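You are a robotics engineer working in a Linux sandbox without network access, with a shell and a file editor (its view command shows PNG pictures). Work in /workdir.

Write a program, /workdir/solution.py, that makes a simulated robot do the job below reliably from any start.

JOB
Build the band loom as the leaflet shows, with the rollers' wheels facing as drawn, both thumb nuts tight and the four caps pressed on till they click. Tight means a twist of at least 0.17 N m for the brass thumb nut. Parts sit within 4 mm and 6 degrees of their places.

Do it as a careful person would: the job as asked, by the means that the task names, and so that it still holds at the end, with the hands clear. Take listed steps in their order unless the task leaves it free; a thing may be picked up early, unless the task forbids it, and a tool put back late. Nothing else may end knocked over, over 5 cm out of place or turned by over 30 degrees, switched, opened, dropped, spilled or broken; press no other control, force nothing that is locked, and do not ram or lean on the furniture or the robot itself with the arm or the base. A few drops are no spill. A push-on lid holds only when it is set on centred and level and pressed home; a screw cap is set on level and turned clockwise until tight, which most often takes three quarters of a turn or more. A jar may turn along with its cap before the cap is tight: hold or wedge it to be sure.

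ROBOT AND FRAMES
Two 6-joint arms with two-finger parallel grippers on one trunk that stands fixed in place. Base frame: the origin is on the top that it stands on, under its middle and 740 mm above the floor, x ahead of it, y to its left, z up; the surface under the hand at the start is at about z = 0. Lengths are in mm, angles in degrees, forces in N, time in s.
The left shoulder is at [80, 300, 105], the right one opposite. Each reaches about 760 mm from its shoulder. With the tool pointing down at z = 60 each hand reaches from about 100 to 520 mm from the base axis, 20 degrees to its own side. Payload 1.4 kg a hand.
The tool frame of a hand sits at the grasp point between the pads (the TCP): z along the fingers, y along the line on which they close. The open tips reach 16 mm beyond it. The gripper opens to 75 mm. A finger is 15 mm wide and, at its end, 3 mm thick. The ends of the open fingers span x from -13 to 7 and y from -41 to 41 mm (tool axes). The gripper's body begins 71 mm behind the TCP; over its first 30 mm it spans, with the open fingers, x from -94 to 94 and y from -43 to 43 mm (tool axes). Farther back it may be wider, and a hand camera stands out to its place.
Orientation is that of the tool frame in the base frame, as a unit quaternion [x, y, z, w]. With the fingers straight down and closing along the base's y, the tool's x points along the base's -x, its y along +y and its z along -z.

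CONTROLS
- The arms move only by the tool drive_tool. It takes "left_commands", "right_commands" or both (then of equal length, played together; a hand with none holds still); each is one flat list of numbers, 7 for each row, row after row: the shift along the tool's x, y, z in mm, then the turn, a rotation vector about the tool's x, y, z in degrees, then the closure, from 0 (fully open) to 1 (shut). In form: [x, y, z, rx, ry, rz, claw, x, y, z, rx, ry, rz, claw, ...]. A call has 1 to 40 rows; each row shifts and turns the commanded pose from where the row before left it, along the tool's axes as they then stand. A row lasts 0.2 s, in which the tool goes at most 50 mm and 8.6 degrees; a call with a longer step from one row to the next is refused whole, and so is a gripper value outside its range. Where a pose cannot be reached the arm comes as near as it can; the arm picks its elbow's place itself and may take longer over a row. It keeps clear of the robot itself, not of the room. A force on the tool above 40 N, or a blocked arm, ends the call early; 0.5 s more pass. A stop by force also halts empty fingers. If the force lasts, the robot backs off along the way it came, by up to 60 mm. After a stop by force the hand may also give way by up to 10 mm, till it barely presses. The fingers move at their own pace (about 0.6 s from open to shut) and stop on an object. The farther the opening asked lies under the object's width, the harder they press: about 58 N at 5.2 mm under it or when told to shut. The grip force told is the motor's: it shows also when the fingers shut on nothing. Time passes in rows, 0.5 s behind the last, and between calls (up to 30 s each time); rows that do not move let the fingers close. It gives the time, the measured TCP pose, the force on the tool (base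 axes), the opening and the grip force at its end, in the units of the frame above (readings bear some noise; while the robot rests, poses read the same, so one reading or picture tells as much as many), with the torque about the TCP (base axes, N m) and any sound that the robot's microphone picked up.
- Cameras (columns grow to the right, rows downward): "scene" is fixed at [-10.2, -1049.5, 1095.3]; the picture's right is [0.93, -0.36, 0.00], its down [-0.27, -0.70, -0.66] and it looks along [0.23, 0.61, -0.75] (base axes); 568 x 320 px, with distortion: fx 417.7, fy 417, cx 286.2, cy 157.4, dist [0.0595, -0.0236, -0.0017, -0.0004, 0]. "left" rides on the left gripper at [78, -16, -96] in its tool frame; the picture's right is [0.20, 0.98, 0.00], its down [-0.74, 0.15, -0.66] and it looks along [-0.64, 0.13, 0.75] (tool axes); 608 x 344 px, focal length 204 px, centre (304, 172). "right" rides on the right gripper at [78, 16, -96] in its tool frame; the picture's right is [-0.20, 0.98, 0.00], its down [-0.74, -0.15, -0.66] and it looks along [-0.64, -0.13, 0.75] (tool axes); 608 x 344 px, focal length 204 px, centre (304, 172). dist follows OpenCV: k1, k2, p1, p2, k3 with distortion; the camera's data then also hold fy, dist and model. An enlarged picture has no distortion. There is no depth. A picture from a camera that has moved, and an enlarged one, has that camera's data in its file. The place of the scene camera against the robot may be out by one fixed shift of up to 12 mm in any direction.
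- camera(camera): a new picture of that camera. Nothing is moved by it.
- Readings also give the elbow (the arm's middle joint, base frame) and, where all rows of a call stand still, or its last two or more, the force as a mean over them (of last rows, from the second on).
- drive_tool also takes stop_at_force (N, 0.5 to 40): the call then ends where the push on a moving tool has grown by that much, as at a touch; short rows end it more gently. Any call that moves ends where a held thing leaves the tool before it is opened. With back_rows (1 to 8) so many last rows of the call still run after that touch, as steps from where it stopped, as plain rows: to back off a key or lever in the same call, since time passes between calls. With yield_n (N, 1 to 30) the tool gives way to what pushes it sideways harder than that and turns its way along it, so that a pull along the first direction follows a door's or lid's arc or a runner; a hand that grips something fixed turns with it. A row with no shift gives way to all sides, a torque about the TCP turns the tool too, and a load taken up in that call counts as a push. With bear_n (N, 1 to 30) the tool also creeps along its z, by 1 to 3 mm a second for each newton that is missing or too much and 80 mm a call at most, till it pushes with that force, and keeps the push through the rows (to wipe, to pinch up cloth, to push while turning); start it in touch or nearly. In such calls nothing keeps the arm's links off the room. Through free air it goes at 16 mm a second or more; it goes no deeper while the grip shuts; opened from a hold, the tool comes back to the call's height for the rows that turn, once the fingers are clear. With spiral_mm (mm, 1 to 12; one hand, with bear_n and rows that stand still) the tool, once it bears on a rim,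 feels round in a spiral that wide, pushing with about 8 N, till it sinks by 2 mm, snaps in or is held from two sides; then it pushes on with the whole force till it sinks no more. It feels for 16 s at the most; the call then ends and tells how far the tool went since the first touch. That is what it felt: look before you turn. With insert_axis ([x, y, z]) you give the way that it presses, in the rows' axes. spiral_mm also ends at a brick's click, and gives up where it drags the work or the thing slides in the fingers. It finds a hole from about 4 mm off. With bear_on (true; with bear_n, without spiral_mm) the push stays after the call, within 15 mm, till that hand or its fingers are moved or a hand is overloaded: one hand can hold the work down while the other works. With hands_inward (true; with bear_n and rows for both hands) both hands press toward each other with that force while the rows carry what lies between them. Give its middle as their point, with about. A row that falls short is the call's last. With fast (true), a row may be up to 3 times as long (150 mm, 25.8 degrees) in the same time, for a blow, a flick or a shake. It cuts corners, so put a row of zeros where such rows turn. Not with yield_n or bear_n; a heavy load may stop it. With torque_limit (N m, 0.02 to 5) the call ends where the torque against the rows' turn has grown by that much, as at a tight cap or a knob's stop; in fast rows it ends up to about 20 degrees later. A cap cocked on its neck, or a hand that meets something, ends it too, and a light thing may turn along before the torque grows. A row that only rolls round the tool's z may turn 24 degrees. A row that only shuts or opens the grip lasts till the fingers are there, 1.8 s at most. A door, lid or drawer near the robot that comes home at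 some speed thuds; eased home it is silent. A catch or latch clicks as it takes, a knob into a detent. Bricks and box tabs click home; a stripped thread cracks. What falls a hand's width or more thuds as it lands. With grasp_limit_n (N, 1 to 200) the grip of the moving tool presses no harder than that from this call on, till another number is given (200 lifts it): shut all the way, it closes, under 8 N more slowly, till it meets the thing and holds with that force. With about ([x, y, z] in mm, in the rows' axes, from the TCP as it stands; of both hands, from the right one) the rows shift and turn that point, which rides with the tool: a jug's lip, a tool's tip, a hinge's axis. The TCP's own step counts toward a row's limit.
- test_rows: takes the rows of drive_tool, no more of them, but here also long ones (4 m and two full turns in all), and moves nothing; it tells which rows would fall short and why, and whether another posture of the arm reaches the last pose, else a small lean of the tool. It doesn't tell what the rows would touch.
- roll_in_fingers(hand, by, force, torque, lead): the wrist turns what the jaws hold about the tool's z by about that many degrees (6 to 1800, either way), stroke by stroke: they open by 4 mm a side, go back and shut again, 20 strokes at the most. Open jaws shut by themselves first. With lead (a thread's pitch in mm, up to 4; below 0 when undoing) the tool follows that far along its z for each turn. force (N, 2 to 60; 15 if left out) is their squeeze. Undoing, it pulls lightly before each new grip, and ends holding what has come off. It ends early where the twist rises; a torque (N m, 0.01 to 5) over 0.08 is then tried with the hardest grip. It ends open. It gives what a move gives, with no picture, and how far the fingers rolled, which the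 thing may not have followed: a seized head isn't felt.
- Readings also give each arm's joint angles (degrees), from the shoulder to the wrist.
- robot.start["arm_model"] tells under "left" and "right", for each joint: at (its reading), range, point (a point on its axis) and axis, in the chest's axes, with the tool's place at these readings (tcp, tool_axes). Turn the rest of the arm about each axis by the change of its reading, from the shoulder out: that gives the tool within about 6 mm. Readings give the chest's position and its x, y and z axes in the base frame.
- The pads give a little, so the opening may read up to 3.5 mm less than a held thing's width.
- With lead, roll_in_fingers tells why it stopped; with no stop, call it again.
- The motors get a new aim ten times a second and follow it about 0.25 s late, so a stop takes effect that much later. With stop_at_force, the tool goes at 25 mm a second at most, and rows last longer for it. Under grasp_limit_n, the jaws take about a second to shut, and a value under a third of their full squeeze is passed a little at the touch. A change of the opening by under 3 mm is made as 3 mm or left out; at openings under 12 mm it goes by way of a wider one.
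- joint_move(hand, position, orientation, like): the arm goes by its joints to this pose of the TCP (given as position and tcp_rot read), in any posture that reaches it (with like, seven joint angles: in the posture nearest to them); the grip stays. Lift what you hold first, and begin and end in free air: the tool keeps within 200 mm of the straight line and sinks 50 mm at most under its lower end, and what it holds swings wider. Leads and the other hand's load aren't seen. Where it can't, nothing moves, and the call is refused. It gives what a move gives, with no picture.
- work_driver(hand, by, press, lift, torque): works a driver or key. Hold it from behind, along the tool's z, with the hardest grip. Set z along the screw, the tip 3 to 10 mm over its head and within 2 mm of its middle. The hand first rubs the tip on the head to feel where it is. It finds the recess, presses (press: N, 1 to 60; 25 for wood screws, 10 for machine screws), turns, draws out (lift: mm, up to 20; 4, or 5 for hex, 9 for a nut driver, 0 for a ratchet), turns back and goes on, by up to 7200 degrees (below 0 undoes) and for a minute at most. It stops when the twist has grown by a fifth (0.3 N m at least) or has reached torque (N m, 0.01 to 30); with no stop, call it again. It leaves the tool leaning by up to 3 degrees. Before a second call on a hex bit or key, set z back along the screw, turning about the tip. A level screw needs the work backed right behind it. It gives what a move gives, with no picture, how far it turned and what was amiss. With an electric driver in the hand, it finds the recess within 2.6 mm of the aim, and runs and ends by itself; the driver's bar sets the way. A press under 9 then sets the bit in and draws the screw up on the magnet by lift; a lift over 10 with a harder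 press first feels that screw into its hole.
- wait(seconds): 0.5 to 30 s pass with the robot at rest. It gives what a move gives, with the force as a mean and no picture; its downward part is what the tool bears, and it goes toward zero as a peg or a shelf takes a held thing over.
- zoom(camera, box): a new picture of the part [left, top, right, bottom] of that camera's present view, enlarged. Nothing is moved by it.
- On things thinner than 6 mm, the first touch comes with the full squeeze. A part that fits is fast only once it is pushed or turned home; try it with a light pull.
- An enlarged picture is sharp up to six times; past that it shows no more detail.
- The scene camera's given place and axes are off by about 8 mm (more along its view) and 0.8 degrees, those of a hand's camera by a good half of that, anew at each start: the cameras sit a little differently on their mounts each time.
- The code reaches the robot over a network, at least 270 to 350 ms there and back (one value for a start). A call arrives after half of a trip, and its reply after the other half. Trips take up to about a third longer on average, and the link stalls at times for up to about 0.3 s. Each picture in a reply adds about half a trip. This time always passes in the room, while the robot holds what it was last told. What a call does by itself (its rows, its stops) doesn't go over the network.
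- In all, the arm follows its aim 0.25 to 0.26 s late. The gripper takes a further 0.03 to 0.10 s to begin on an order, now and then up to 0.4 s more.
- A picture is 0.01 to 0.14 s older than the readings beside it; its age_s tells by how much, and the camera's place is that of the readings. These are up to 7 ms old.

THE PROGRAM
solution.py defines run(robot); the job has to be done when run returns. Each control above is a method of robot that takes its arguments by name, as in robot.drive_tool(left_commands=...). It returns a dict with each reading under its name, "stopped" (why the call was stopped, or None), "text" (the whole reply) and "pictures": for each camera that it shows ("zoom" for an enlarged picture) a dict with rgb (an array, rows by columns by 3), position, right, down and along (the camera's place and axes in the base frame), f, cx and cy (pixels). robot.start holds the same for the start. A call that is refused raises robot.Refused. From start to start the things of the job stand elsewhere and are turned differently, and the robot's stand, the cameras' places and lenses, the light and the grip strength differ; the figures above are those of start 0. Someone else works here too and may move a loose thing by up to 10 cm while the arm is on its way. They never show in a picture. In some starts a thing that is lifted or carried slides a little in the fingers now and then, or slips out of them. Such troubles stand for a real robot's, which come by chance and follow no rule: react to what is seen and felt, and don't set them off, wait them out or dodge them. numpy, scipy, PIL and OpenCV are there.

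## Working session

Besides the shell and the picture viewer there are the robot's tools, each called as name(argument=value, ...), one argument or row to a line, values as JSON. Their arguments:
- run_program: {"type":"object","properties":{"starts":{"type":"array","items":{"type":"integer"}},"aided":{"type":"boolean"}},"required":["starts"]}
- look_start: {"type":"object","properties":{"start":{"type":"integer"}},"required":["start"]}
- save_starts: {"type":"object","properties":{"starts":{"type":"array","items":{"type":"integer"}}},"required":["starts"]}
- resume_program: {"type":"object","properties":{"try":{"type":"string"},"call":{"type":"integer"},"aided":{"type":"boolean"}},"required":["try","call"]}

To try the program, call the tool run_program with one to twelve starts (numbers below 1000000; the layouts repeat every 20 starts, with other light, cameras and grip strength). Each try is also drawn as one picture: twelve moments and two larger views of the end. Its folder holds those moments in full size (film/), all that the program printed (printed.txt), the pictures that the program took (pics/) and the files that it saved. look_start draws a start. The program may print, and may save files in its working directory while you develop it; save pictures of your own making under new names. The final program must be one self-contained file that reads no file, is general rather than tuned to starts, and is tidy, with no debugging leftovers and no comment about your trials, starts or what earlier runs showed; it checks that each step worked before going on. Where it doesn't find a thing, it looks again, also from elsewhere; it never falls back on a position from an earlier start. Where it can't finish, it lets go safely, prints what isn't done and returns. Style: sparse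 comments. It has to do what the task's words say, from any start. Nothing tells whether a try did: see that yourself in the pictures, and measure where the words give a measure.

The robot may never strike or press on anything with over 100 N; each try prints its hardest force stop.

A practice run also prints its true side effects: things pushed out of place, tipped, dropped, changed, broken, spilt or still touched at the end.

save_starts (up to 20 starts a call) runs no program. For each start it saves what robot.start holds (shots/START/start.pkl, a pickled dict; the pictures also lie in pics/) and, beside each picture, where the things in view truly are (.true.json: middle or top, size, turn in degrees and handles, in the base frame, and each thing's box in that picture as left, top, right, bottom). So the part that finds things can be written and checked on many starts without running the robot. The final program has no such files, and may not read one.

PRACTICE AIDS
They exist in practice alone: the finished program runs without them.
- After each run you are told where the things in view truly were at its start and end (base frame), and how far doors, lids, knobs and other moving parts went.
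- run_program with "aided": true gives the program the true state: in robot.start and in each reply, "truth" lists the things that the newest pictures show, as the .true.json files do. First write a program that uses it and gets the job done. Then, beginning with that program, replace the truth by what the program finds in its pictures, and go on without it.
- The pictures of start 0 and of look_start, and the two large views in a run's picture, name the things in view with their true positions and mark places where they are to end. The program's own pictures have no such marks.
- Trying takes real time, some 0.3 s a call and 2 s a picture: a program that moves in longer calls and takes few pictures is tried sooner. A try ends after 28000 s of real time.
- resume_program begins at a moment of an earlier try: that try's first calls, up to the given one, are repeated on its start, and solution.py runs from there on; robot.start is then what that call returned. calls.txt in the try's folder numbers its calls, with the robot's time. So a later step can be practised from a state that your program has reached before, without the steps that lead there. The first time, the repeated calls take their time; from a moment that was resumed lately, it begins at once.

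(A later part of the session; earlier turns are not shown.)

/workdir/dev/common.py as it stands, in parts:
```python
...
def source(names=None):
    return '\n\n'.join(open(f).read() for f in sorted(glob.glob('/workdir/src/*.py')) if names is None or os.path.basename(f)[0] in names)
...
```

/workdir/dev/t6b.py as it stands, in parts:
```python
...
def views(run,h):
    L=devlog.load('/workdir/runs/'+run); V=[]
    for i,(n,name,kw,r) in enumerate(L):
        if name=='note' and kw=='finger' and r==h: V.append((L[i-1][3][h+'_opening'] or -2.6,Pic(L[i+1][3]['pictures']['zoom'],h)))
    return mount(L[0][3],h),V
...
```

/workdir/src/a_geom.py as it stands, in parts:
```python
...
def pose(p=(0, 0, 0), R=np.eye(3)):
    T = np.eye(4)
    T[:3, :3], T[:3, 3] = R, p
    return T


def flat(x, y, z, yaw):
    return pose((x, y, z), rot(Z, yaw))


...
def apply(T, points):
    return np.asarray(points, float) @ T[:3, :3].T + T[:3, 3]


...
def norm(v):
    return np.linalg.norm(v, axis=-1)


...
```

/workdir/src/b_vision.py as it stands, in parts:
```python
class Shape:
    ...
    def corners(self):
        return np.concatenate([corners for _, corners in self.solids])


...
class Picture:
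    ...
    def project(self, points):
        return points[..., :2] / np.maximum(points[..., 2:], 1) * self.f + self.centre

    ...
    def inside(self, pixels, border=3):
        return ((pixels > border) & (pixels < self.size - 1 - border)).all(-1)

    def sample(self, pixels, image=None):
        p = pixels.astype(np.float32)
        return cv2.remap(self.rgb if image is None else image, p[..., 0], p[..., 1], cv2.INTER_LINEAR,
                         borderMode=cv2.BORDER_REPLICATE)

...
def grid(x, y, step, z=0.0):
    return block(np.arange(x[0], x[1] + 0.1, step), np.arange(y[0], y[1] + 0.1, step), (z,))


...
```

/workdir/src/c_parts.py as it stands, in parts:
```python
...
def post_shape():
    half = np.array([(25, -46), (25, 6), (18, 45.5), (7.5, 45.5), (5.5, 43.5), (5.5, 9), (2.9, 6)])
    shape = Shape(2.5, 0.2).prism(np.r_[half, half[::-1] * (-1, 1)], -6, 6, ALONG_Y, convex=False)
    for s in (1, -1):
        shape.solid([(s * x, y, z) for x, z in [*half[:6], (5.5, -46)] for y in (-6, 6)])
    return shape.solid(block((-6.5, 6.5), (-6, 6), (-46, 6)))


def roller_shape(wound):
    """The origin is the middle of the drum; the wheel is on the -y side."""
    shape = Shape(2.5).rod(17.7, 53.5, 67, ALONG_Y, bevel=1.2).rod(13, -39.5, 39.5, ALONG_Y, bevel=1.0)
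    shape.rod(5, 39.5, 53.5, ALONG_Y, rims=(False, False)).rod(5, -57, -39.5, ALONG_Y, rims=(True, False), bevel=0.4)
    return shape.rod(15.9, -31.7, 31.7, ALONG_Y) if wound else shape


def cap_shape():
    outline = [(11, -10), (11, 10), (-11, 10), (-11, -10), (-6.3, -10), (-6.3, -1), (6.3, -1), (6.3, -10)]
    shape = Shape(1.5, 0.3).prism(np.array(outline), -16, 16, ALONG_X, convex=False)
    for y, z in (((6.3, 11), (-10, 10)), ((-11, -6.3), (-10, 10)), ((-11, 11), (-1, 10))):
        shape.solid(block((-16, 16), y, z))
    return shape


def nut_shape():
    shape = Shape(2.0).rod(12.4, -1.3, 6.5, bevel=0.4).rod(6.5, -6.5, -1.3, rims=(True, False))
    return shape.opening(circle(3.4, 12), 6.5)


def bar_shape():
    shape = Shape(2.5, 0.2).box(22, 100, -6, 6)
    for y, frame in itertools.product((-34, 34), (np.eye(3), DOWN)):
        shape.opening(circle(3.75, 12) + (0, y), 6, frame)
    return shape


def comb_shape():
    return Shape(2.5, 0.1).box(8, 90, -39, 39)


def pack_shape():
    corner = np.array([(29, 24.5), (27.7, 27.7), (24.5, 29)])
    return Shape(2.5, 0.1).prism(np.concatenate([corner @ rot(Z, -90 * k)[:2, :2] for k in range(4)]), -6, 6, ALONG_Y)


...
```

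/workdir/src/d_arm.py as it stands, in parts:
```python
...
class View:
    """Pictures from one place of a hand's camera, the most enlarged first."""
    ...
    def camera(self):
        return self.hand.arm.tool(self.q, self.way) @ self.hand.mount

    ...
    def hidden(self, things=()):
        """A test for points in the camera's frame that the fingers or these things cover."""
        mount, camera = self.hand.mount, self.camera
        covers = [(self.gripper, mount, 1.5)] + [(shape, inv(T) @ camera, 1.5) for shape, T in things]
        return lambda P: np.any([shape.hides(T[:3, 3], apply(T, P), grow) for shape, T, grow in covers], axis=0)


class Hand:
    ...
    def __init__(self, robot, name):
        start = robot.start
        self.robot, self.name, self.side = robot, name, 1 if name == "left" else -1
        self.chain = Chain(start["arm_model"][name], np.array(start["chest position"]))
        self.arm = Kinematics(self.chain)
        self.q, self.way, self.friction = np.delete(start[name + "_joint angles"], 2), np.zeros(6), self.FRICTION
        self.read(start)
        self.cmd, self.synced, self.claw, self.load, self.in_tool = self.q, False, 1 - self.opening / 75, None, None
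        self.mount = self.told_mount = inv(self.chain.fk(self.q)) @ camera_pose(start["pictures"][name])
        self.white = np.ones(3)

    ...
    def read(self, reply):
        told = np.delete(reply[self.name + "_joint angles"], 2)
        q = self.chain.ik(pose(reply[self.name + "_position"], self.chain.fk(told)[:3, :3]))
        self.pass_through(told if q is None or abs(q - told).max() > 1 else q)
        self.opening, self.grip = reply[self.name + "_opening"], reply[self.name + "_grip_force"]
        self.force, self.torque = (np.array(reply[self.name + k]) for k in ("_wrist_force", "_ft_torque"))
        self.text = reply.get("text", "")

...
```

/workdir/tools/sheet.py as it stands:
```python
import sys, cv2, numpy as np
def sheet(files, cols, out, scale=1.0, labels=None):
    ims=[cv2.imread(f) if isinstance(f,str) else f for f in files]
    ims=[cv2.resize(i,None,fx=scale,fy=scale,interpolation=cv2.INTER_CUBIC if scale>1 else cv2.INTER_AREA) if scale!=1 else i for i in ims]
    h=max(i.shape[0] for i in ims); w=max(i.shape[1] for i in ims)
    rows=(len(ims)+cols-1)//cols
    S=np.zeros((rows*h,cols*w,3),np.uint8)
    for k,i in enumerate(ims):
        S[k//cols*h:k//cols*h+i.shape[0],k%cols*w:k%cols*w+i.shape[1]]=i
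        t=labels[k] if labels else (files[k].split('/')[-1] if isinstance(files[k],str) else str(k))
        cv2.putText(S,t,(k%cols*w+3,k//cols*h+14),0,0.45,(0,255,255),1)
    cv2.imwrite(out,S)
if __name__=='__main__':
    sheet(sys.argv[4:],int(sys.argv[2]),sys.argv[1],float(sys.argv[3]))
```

```bash
cd /workdir && sed -i 's/self.cmd, self.synced, self.claw, self.load, self.in_tool = self.q, False, 1 - self.opening \/ 75, None, None/self.cmd, self.synced, self.claw, self.load, self.in_tool = self.q, False, 0.0, None, None/' src/d_arm.py && python3 - <<'EOF'
exec(open('/workdir/dev/common.py').read())
fs=sorted(glob.glob('runs/01[12]_start*/leaflet.png'),key=lambda f:int(f.split('start')[1].split('/')[0]))
sheet(fs,4,'view/a.png',0.75,[f.split('/')[1] for f in fs])
EOF
grep -h "^base\|mount" runs/01[12]_start*/log.txt | cut -c1-22 | tr '\n' ';'; echo; grep -h sight runs/01[12]_start*/log.txt | awk '{print $3}' | sort | head -8 | tr '\n' ' '
```

```text
mount True;mount True;base right 0.99 646 [0;mount True;mount True;base right 0.9 505 [0.;mount True;mount True;base right 0.97 639 [0;mount True;mount True;base right 0.94 562 [0;mount True;mount True;base right 0.98 587 [0;mount True;mount True;base right 0.97 652 [0;mount True;mount True;base right 0.95 496 [0;mount True;mount True;base right 0.97 608 [0;mount True;mount True;base right 0.95 613 [0;mount True;mount True;base right 0.99 383 [0;mount True;mount True;base right 0.99 603 [0;mount True;mount True;base right 0.98 639 [0;mount True;mount True;base right 0.98 638 [0;
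0.81 0.85 0.89 0.9 0.9 0.9 0.9 0.91 
```

View /workdir/view/a.png

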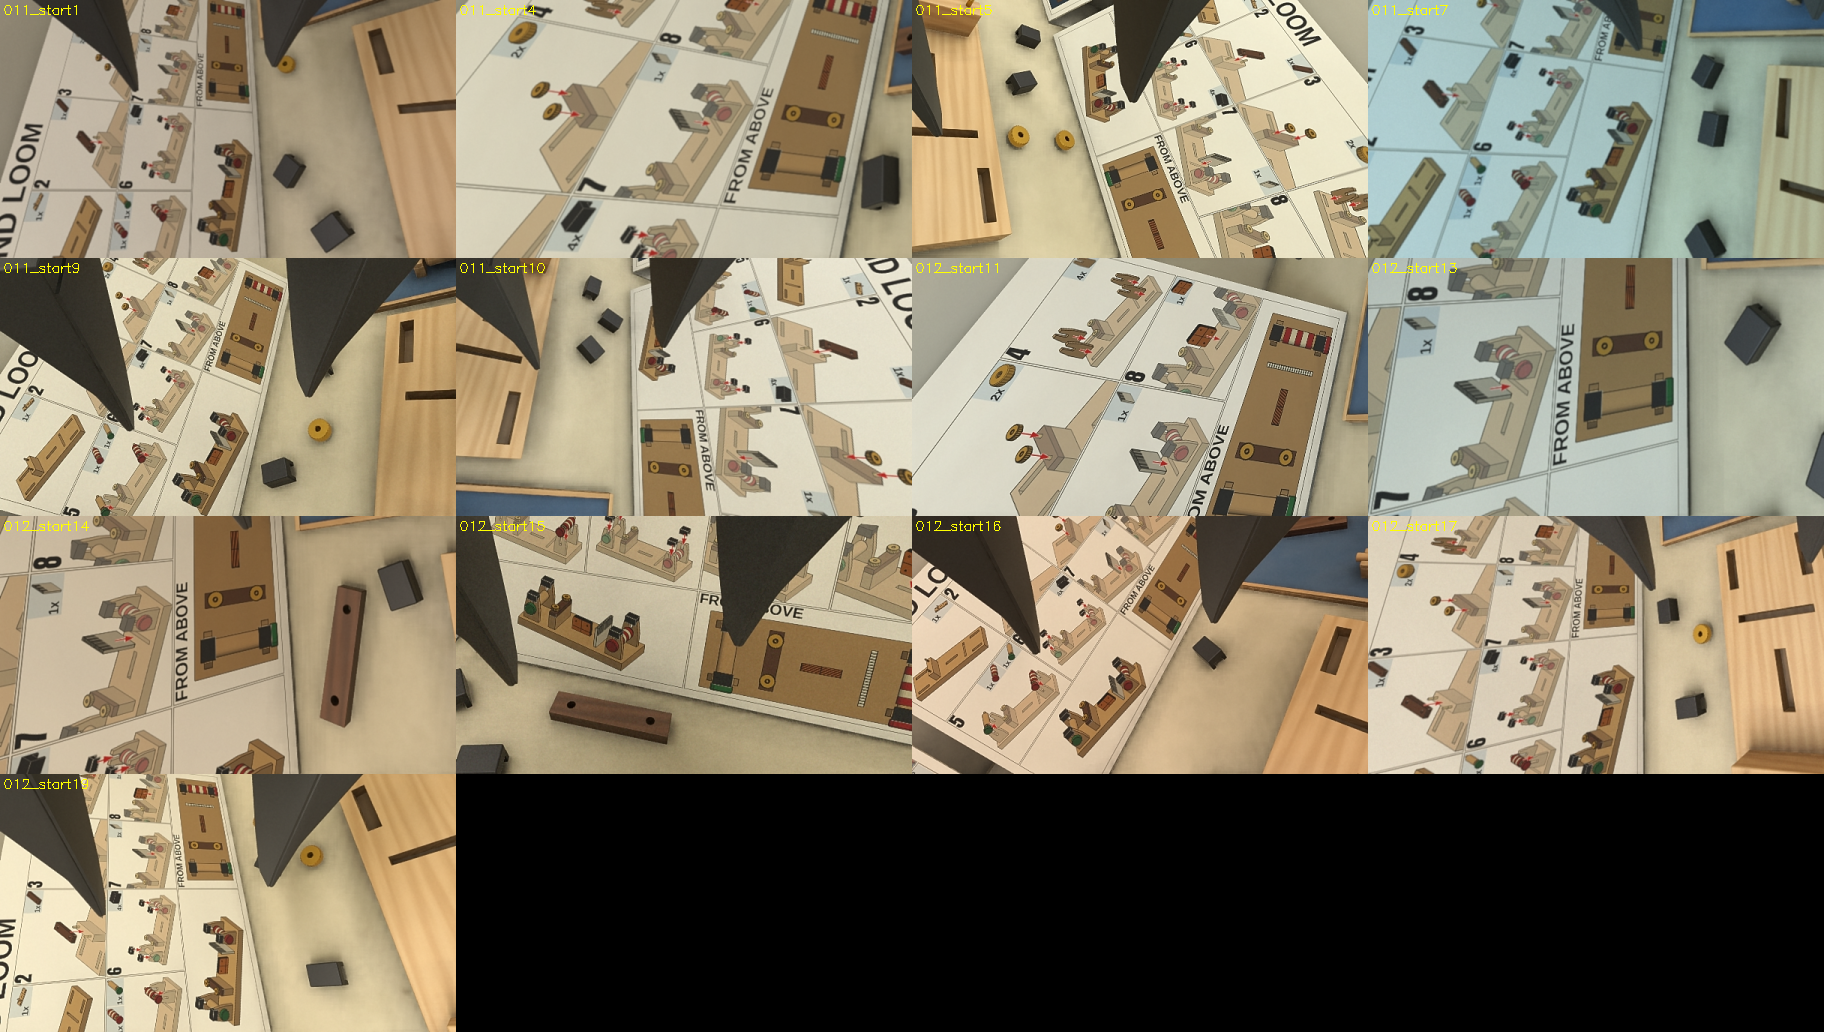

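```bash
cd /workdir
cat > dev/t13.py <<'EOF'
exec(open('/workdir/dev/common.py').read()); exec(source('abcd')); import json
def things(st):
    T={}
    for f in glob.glob(f'/workdir/shots/{st}/pics/*.true.json'):
        d=json.load(open(f)); d=d if isinstance(d,list) else d.get('things',d)
        for t in d: T[(t['name'],tuple(t['centre']))]=t
    return list(T.values())
def load(f):
    d=pickle.load(open(f,'rb')); st=int(f.split('start')[1].split('/')[0]); d['st']=st
    T={(t['name'],tuple(t['centre'])):t for t in things(st)+list(d['truth'])}; d['truth']=list(T.values())
    class H: pass
    V=[]
    for v in d['views']:
        h=H(); h.mount=v['mount']; h.name=v['hand']; h.q=h.way=0; h.opening=75; h.arm=H(); h.arm.tool=lambda q,w,T=v['cam']@inv(v['mount']):T
        V.append(View(h,[Picture(dict(rgb=v['rgb'],f=203.5,cx=304,cy=172))]))
    d['views']=V; return d
FILES=sorted(glob.glob('/workdir/runs/01[0-2]_start*/views.pkl'),key=lambda f:int(f.split('start')[1].split('/')[0]))
if __name__=='__main__':
  seen=set()
  for st in range(20):
    for t in things(st):
        if t['name'] not in seen and not any(k in t['name'] for k in('loom post','roller','comb','pack','cap','thumb','bar')): print(t['name'],t['centre'],t['size'],t.get('tilt'),t.get('foot_top_z'),'| st',st); seen.add(t['name'])
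  S={}
  K={'post cap':(cap_shape(),0),'thumb nut':(nut_shape(),0),'clamp bar':(bar_shape(),0),'comb':(comb_shape(),0),'pack':(pack_shape(),0),'loom post':(post_shape(),0),'green cloth':(roller_shape(0),5),'red warp':(roller_shape(1),5)}
  for f in FILES:
    d=load(f); W={}
    top=apply(d['base'],np.r_[grid((-100,-90),(-25,25),10,24),grid((-40,60),(20,55),10,24),grid((90,160),(-25,25),10,24)])
    def samp(v,P):
        P=apply(inv(v.camera),P); p=v.pictures[0]; u=p.project(P); ok=p.inside(u)&(P[:,2]>30)&~v.hidden()(P)
        return p.sample(u[ok][None])[0] if ok.any() else np.zeros((0,3))
    for h in('left','right'):
        c=np.concatenate([samp(v,top) for v in d['views'] if v.hand.name==h]); W[h]=np.median(c/c[:,1:2],0)
    for v in d['views']:
        tb=samp(v,grid((120,420),(-600,100),15,0)); 
        if len(tb)<30: continue
        lev=np.percentile(tb[:,1],60); w=W[v.hand.name]/(1.15,1,.75)
        c=samp(v,apply(d['base'],grid((-100,150),(-130,-90),10,0)))
        if len(c)>20: S.setdefault('table',[]).append(np.r_[np.median(c/w,0),lev])
        for t in d['truth']:
            for k,(sh,dy) in K.items():
                if k in t['name']:
                    T=flat(*t['centre'],t['yaw'])@pose((0,dy,0)); g=inv(v.camera)@T
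                    if norm(g[:3,3])>330 or len(samp(v,apply(T,sh.corners())))<len(sh.corners()): continue
                    fit=Fit(v.pictures,sh,g,np.diag([5,5,1,.3,.3,1]))
                    if fit.score<.7: continue
                    P=(sh.solids[0][1]*.6+sh.solids[0][1].mean(0)*.4); c=samp(v,apply(v.camera@fit.pose,P))
                    S.setdefault(k,[]).append(np.r_[np.median(c/w,0),lev])
                    if 'green' in k:
                        c=samp(v,apply(v.camera@fit.pose,grid((-20,90),(70,180),20,-22))); 
                        if len(c)>8: S.setdefault('blue',[]).append(np.r_[np.median(c/w,0),lev])
  for k,a in S.items():
    a=np.array(a); F=np.c_[np.log((a[:,0]+4)/(a[:,1]+4)),np.log((a[:,2]+4)/(a[:,1]+4)),np.log(a[:,:3].max(1)/a[:,3])]
    print('%-12s'%k,len(a),'r/g',np.percentile(F[:,0],[2,15,50,85,98]),'b/g',np.percentile(F[:,1],[2,15,50,85,98]),'max/lev',np.percentile(F[:,2],[2,15,50,85,98]))
EOF
python3 dev/t13.py
```

```text
wooden top ring [442.0, 330.0, 22.0] [132.0, 132.0, 8.0] 0 [18.0, 26.0] | st 0
green round bead [332.0, 325.0, 17.0] [23.0, 23.0, 18.0] 0 [8.0, 26.0] | st 1
grey parts board [382.0, 380.0, 9.0] [190.0, 290.0, 18.0] 0 [0.0, 18.0] | st 4
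blue parts rack [364.0, 293.0, 10.0] [170.0, 290.0, 20.0] 0 [0.0, 20.0] | st 5
loom leaflet [545.0, -323.0, 133.0] [420.0, 193.0, 265.0] 0 [0.0, 265.0] | st 8
blue parts board [373.0, -371.0, 16.0] [160.0, 290.0, 31.0] 0 [0.0, 31.0] | st 9
table        158 r/g [-0.01  0.    0.01  0.02  0.05] b/g [-0.17 -0.15 -0.13 -0.12 -0.11] max/lev [-0.08 -0.02  0.05  0.11  0.16]
loom post    86 r/g [0.13 0.16 0.19 0.21 0.24] b/g [-0.42 -0.4  -0.36 -0.3  -0.25] max/lev [-0.51 -0.38 -0.21 -0.04  0.12]
comb         29 r/g [-0.08 -0.02  0.01  0.03  0.08] b/g [-0.18 -0.15 -0.08 -0.04  0.  ] max/lev [-0.42 -0.35 -0.14  0.07  0.71]
green cloth  10 r/g [-0.75 -0.69 -0.65 -0.55 -0.54] b/g [-0.68 -0.49 -0.45 -0.4  -0.38] max/lev [-0.98 -0.61 -0.44 -0.33 -0.32]
blue         10 r/g [-0.28 -0.27 -0.26 -0.23 -0.2 ] b/g [0.17 0.19 0.21 0.23 0.23] max/lev [-0.51 -0.42 -0.38 -0.32 -0.29]
thumb nut    32 r/g [-0.02  0.18  0.21  0.22  0.23] b/g [-1.03 -0.96 -0.92 -0.85 -0.56] max/lev [-0.21 -0.09  0.02  0.26  0.36]
post cap     55 r/g [-0.06 -0.03 -0.    0.06  0.07] b/g [-0.21 -0.16 -0.07 -0.02  0.02] max/lev [-1.78 -1.5  -1.04 -0.87 -0.72]
pack         11 r/g [0.37 0.39 0.45 0.48 0.49] b/g [-0.82 -0.8  -0.71 -0.65 -0.6 ] max/lev [-0.49 -0.45 -0.1   0.08  0.36]
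clamp bar    10 r/g [0.17 0.2  0.23 0.24 0.25] b/g [-0.23 -0.22 -0.18 -0.17 -0.13] max/lev [-0.68 -0.58 -0.48 -0.43 -0.38]
red warp     11 r/g [0.85 0.88 0.93 0.98 1.02] b/g [-0.17 -0.09 -0.06 -0.03 -0.01] max/lev [-0.42 -0.21 -0.18 -0.1  -0.01]
```

```bash
cd /workdir && ls -la . src dev tools && cat src/a_geom.py
```

```text
.:
total 48
drwxr-xr-x 10 agent agent 4096 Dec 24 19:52 .
drwxr-xr-x 22 root  root  4096 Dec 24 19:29 ..
drwxr-xr-x  3 agent agent 4096 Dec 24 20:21 dev
drwxr-xr-x  2 agent agent 4096 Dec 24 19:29 pics
drwxr-xr-x 33 agent agent 4096 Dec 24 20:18 runs
drwxr-xr-x 22 agent agent 4096 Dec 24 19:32 shots
-rw-r--r--  1 agent agent 1190 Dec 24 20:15 solution.py
drwxr-xr-x  2 agent agent 4096 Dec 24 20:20 src
drwxr-xr-x  3 agent agent 4096 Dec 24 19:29 start0
drwxr-xr-x  2 agent agent 4096 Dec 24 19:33 tools
drwxr-xr-x  2 agent agent 4096 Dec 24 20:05 view

dev:
total 96
drwxr-xr-x  3 agent agent 4096 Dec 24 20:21 .
drwxr-xr-x 10 agent agent 4096 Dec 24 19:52 ..
drwxr-xr-x  2 agent agent 4096 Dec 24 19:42 __pycache__
-rw-r--r--  1 agent agent 3306 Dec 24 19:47 common.py
-rw-r--r--  1 agent agent 1372 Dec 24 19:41 devlog.py
-rw-r--r--  1 agent agent 1810 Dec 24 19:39 kin.py
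-rw-r--r--  1 agent agent  394 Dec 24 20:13 rt.py
-rw-r--r--  1 agent agent 1852 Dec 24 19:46 t1.py
-rw-r--r--  1 agent agent 4592 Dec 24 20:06 t10.py
-rw-r--r--  1 agent agent 1313 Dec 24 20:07 t11.py
-rw-r--r--  1 agent agent 1133 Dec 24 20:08 t12.py
-rw-r--r--  1 agent agent 3467 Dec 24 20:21 t13.py
-rw-r--r--  1 agent agent  759 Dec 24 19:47 t2.py
-rw-r--r--  1 agent agent 2388 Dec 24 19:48 t3.py
-rw-r--r--  1 agent agent 1509 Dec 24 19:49 t4.py
-rw-r--r--  1 agent agent 2558 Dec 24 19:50 t5.py
-rw-r--r--  1 agent agent 4496 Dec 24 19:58 t6.py
-rw-r--r--  1 agent agent 5496 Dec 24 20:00 t6b.py
-rw-r--r--  1 agent agent  580 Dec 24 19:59 t7.py
-rw-r--r--  1 agent agent 1322 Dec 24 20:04 t8.py
-rw-r--r--  1 agent agent 1536 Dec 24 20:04 t9.py

src:
total 60
drwxr-xr-x  2 agent agent  4096 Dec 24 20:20 .
drwxr-xr-x 10 agent agent  4096 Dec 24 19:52 ..
-rw-r--r--  1 agent agent  8117 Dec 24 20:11 a_geom.py
-rw-r--r--  1 agent agent 14968 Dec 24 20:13 b_vision.py
-rw-r--r--  1 agent agent  4860 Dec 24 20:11 c_parts.py
-rw-r--r--  1 agent agent 11976 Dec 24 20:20 d_arm.py
-rw-r--r--  1 agent agent  6918 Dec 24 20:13 f_shop.py

tools:
total 12
drwxr-xr-x  2 agent agent 4096 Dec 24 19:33 .
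drwxr-xr-x 10 agent agent 4096 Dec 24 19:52 ..
-rw-r--r--  1 agent agent  829 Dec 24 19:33 sheet.py
"""Builds the band loom with two arms, steering by the hand cameras. Units: mm, degrees, N."""
import functools
import itertools

import cv2
import numpy as np
from scipy.ndimage import gaussian_filter1d
from scipy.optimize import least_squares
from scipy.spatial import ConvexHull
from scipy.spatial.transform import Rotation

X, Y, Z = np.eye(3)
DOWN = np.diag([-1.0, 1.0, -1.0])


def rot(axis, degrees):
    return cv2.Rodrigues(np.asarray(axis, float) * np.radians(degrees))[0]


def rotvec(R):
    return Rotation.from_matrix(R[:3, :3]).as_rotvec(degrees=True)


def pose(p=(0, 0, 0), R=np.eye(3)):
    T = np.eye(4)
    T[:3, :3], T[:3, 3] = R, p
    return T


def flat(x, y, z, yaw):
    return pose((x, y, z), rot(Z, yaw))


def twist(v):
    return pose(v[:3], rot(v[3:6], 1))


def untwist(T):
    return np.r_[T[:3, 3], rotvec(T)]


def adjoint(T):
    """Carries a twist from the frame T into its parent."""
    A = np.kron(np.eye(2), T[:3, :3])
    A[:3, 3:] = np.radians(np.cross(T[:3, 3], T[:3, :3].T).T)
    return A


def inv(T):
    return pose(-T[:3, :3].T @ T[:3, 3], T[:3, :3].T)


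def apply(T, points):
    return np.asarray(points, float) @ T[:3, :3].T + T[:3, 3]


def shifted(T, d):
    return pose(T[:3, 3] + d, T[:3, :3])


def norm(v):
    return np.linalg.norm(v, axis=-1)


def wrap(a, period=360):
    return (a + period / 2) % period - period / 2


def yaw_of(T):
    return np.degrees(np.arctan2(T[1, 0], T[0, 0]))


def tilt_of(T):
    return np.degrees(np.arccos(np.clip(T[2, 2], -1, 1)))


def gap(A, B):
    return norm(A[:3, 3] - B[:3, 3]), norm(rotvec(A[:3, :3].T @ B[:3, :3]))


def blend(A, B, t):
    R = A[:3, :3] @ rot(rotvec(A[:3, :3].T @ B[:3, :3]), t)
    return pose(A[:3, 3] + t * (B[:3, 3] - A[:3, 3]), R)


class Chain:
    """Kinematics of one arm, with the link sizes taken from robot.start["arm_model"]."""

    def __init__(self, model, chest):
        T, points, axes = np.eye(4), [], []
        for i, zero in ((0, 0), (1, 0), (3, 90), (4, 90), (5, 90), (6, 0)):
            axis, point = T[:3, :3] @ model["axis"][i], apply(T, model["point"][i])
            points.append(point + chest)
            axes.append(axis)
            R = rot(axis, zero - model["at"][i])
            T = pose(point - R @ point, R) @ T
        self.sign = np.sign(axes[0][2])
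        self.foot = points[0] * (1, 1, 0)
        wrist = np.array([points[5][0], points[0][1], points[4][2]])
        joints = [self.foot, points[1], points[2], points[3], wrist, apply(T, model["tcp"]) + chest]
        self.links = np.diff(joints, axis=0) * (1, 0, 1)
        self.range = np.delete(np.array(model["range"], float), 2, axis=0)

    def frames(self, q):
        s = self.sign
        turns = [rot(Z, s * q[0]), rot(Y, q[1]), rot(Y, q[2] - 90), rot(Y, q[3] - 90),
                 rot(X, s * (90 - q[4])) @ rot(Z, -s * q[5])]
        R, points = np.eye(3), [self.foot]
        for turn, link in zip(turns, self.links):
            R = R @ turn
            points.append(points[-1] + R @ link)
        return np.array(points), pose(points[-1], R @ DOWN)

    def fk(self, q):
        return self.frames(q)[1]

    def jacobian(self, q):
        """Twist of the tool, in its own frame, for one degree of each joint."""
        back = inv(self.fk(q))
        return np.array([untwist(back @ self.fk(q + 0.01 * e)) for e in np.eye(6)]).T / 0.01

    def ik(self, T):
        s, (shoulder, upper, fore, drop, tool) = self.sign, self.links
        R = T[:3, :3] @ DOWN
        wrist = T[:3, 3] - R @ tool - self.foot
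        yaw = np.degrees(np.arctan2(wrist[1], wrist[0]))
        R = rot(Z, -yaw) @ R
        pitch = np.degrees(np.arctan2(R[0, 2], R[2, 2]))
        side = np.degrees(np.arcsin(np.clip(-R[1, 2], -1, 1)))
        roll = np.degrees(np.arctan2(R[1, 0], R[1, 1]))
        r, _, h = rot(Z, -yaw) @ wrist - rot(Y, pitch) @ drop - shoulder
        a, b, c = norm(upper), norm(fore), np.hypot(r, h)
        if not abs(a - b) + 1 < c < a + b - 0.01:
            return None
        lean = np.degrees(np.arctan2(r, h) - np.arccos((a * a + c * c - b * b) / (2 * a * c)))
        bend = np.degrees(np.arccos((c * c - a * a - b * b) / (2 * a * b)) + np.arctan2(fore[2], fore[0]))
        return np.array([s * yaw, lean, bend, pitch + 180 - lean - bend, 90 - s * side, -s * roll])

    def margin(self, q):
        """Degrees left to the nearest joint stop; the stretched elbow counts as one."""
        if q is None:
            return -90.0
        return min((q - self.range[:, 0]).min(), (self.range[:, 1] - q).min(), (q[2] - 25) / 2)


class Kinematics:
    """Where a tool truly is at given joint readings: the chain, corrected by fitted errors.

    The errors are the foot's place, the joints' zeros, their play, their sag and the tool's seat."""
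    USUAL = np.array([(0, 0, -8, 0, 0, 0), (0, -0.6, -0.3, 0, 0, 0), (-0.15, 0, -0.015, -0.01, -0.045, -0.035),
                      (0, 0.3, 0.4, 0.15, 0, 0), (0, 0, -2.5, 0, 0, 0)]).ravel()
    SPREAD = np.array([(15, 12, 6, 0.8, 0.8, 1), (2, 1, 1, 4, 3.5, 2), (0.03, 0.02, 0.02, 0.02, 0.03, 0.03),
                       (0.01, 0.4, 0.4, 0.3, 0.01, 0.01), (0.7, 0.7, 1.5, 0.2, 0.2, 0.2)]).ravel()

    def __init__(self, chain):
        self.chain = chain
        self.set(np.zeros(30))

    def set(self, x):
        self.x = x
        foot, self.zero, self.play, self.sag, seat = (self.USUAL + x * self.SPREAD).reshape(5, 6)
        self.foot, self.seat = pose(self.chain.foot) @ twist(foot) @ pose(-self.chain.foot), twist(seat)

    def levers(self, q):
        r = norm((self.chain.frames(q)[0] - self.chain.foot)[:, :2])
        return np.array([0, r[4] - r[1], r[4] - r[2], (r[4] + r[5]) / 2 - r[3], 0, 0]) / 300

    def true_angles(self, q, way):
        return q + self.zero + self.play * way + self.sag * self.levers(q)

    def tool(self, q, way=0):
        return self.foot @ self.chain.fk(self.true_angles(q, way)) @ self.seat

    def angles(self, T, way=0):
        q = self.chain.ik(inv(self.foot) @ T @ inv(self.seat))
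        return None if q is None else 2 * (q - self.zero) - self.true_angles(q - self.zero, way) + self.zero

    def slopes(self, q, way):
        """Twist of the tool, in its own frame, for one unit of each error."""
        J = self.chain.jacobian(self.true_angles(q, way))
        foot = adjoint(inv(self.tool(q, way)) @ pose(self.chain.foot))
        return np.c_[foot, J, J * way, J * self.levers(q), np.eye(6)] * self.SPREAD


class Calibration:
    """Fits both arms' errors and the place of the loom's base to all views of that base."""
    FLOOR = np.diag([0.3, 0.3, 0.3, 0.08, 0.08, 0.08]) ** 2

    def __init__(self, arms, base):
        self.arms, self.base, self.views, self.cov = arms, base, [], np.eye(63)

    def slopes(self, arm, q, way, in_tool):
        J = np.zeros((6, 63))
        k = 30 * self.arms.index(arm)
        J[:, k:k + 30] = adjoint(inv(in_tool)) @ arm.slopes(q, way)
        J[(0, 1, 5), (60, 61, 62)] = (-30, -30, -5)
        return J

    def doubt(self, arm, q, way):
        """Covariance of the base's place as the tool would see it now."""
        J = self.slopes(arm, q, way, inv(arm.tool(q, way)) @ self.base)
        return J @ self.cov @ J.T + self.FLOOR

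    def add(self, arm, q, way, in_tool, cov):
        self.views.append((arm, q, way, in_tool, np.linalg.inv(np.linalg.cholesky(0.5 * cov + self.FLOOR))))
        for _ in range(3 if len(self.views) < 16 else 1):
            H, g = np.eye(63), np.r_[self.arms[0].x, self.arms[1].x, 0, 0, 0]
            for arm, q, way, in_tool, W in self.views:
                J = W @ self.slopes(arm, q, way, in_tool)
                r = W @ untwist(inv(self.base) @ arm.tool(q, way) @ in_tool)
                weight = 1 / (1 + r @ r / 30) if len(self.views) > 15 else 1
                H, g = H + weight * J.T @ J, g + weight * J.T @ r
            self.cov = np.linalg.inv(H)
            step = -self.cov @ g
            for k, arm in enumerate(self.arms):
                arm.set(arm.x + step[30 * k:30 * k + 30])
            self.base = self.base @ flat(30 * step[60], 30 * step[61], 0, 5 * step[62])
```

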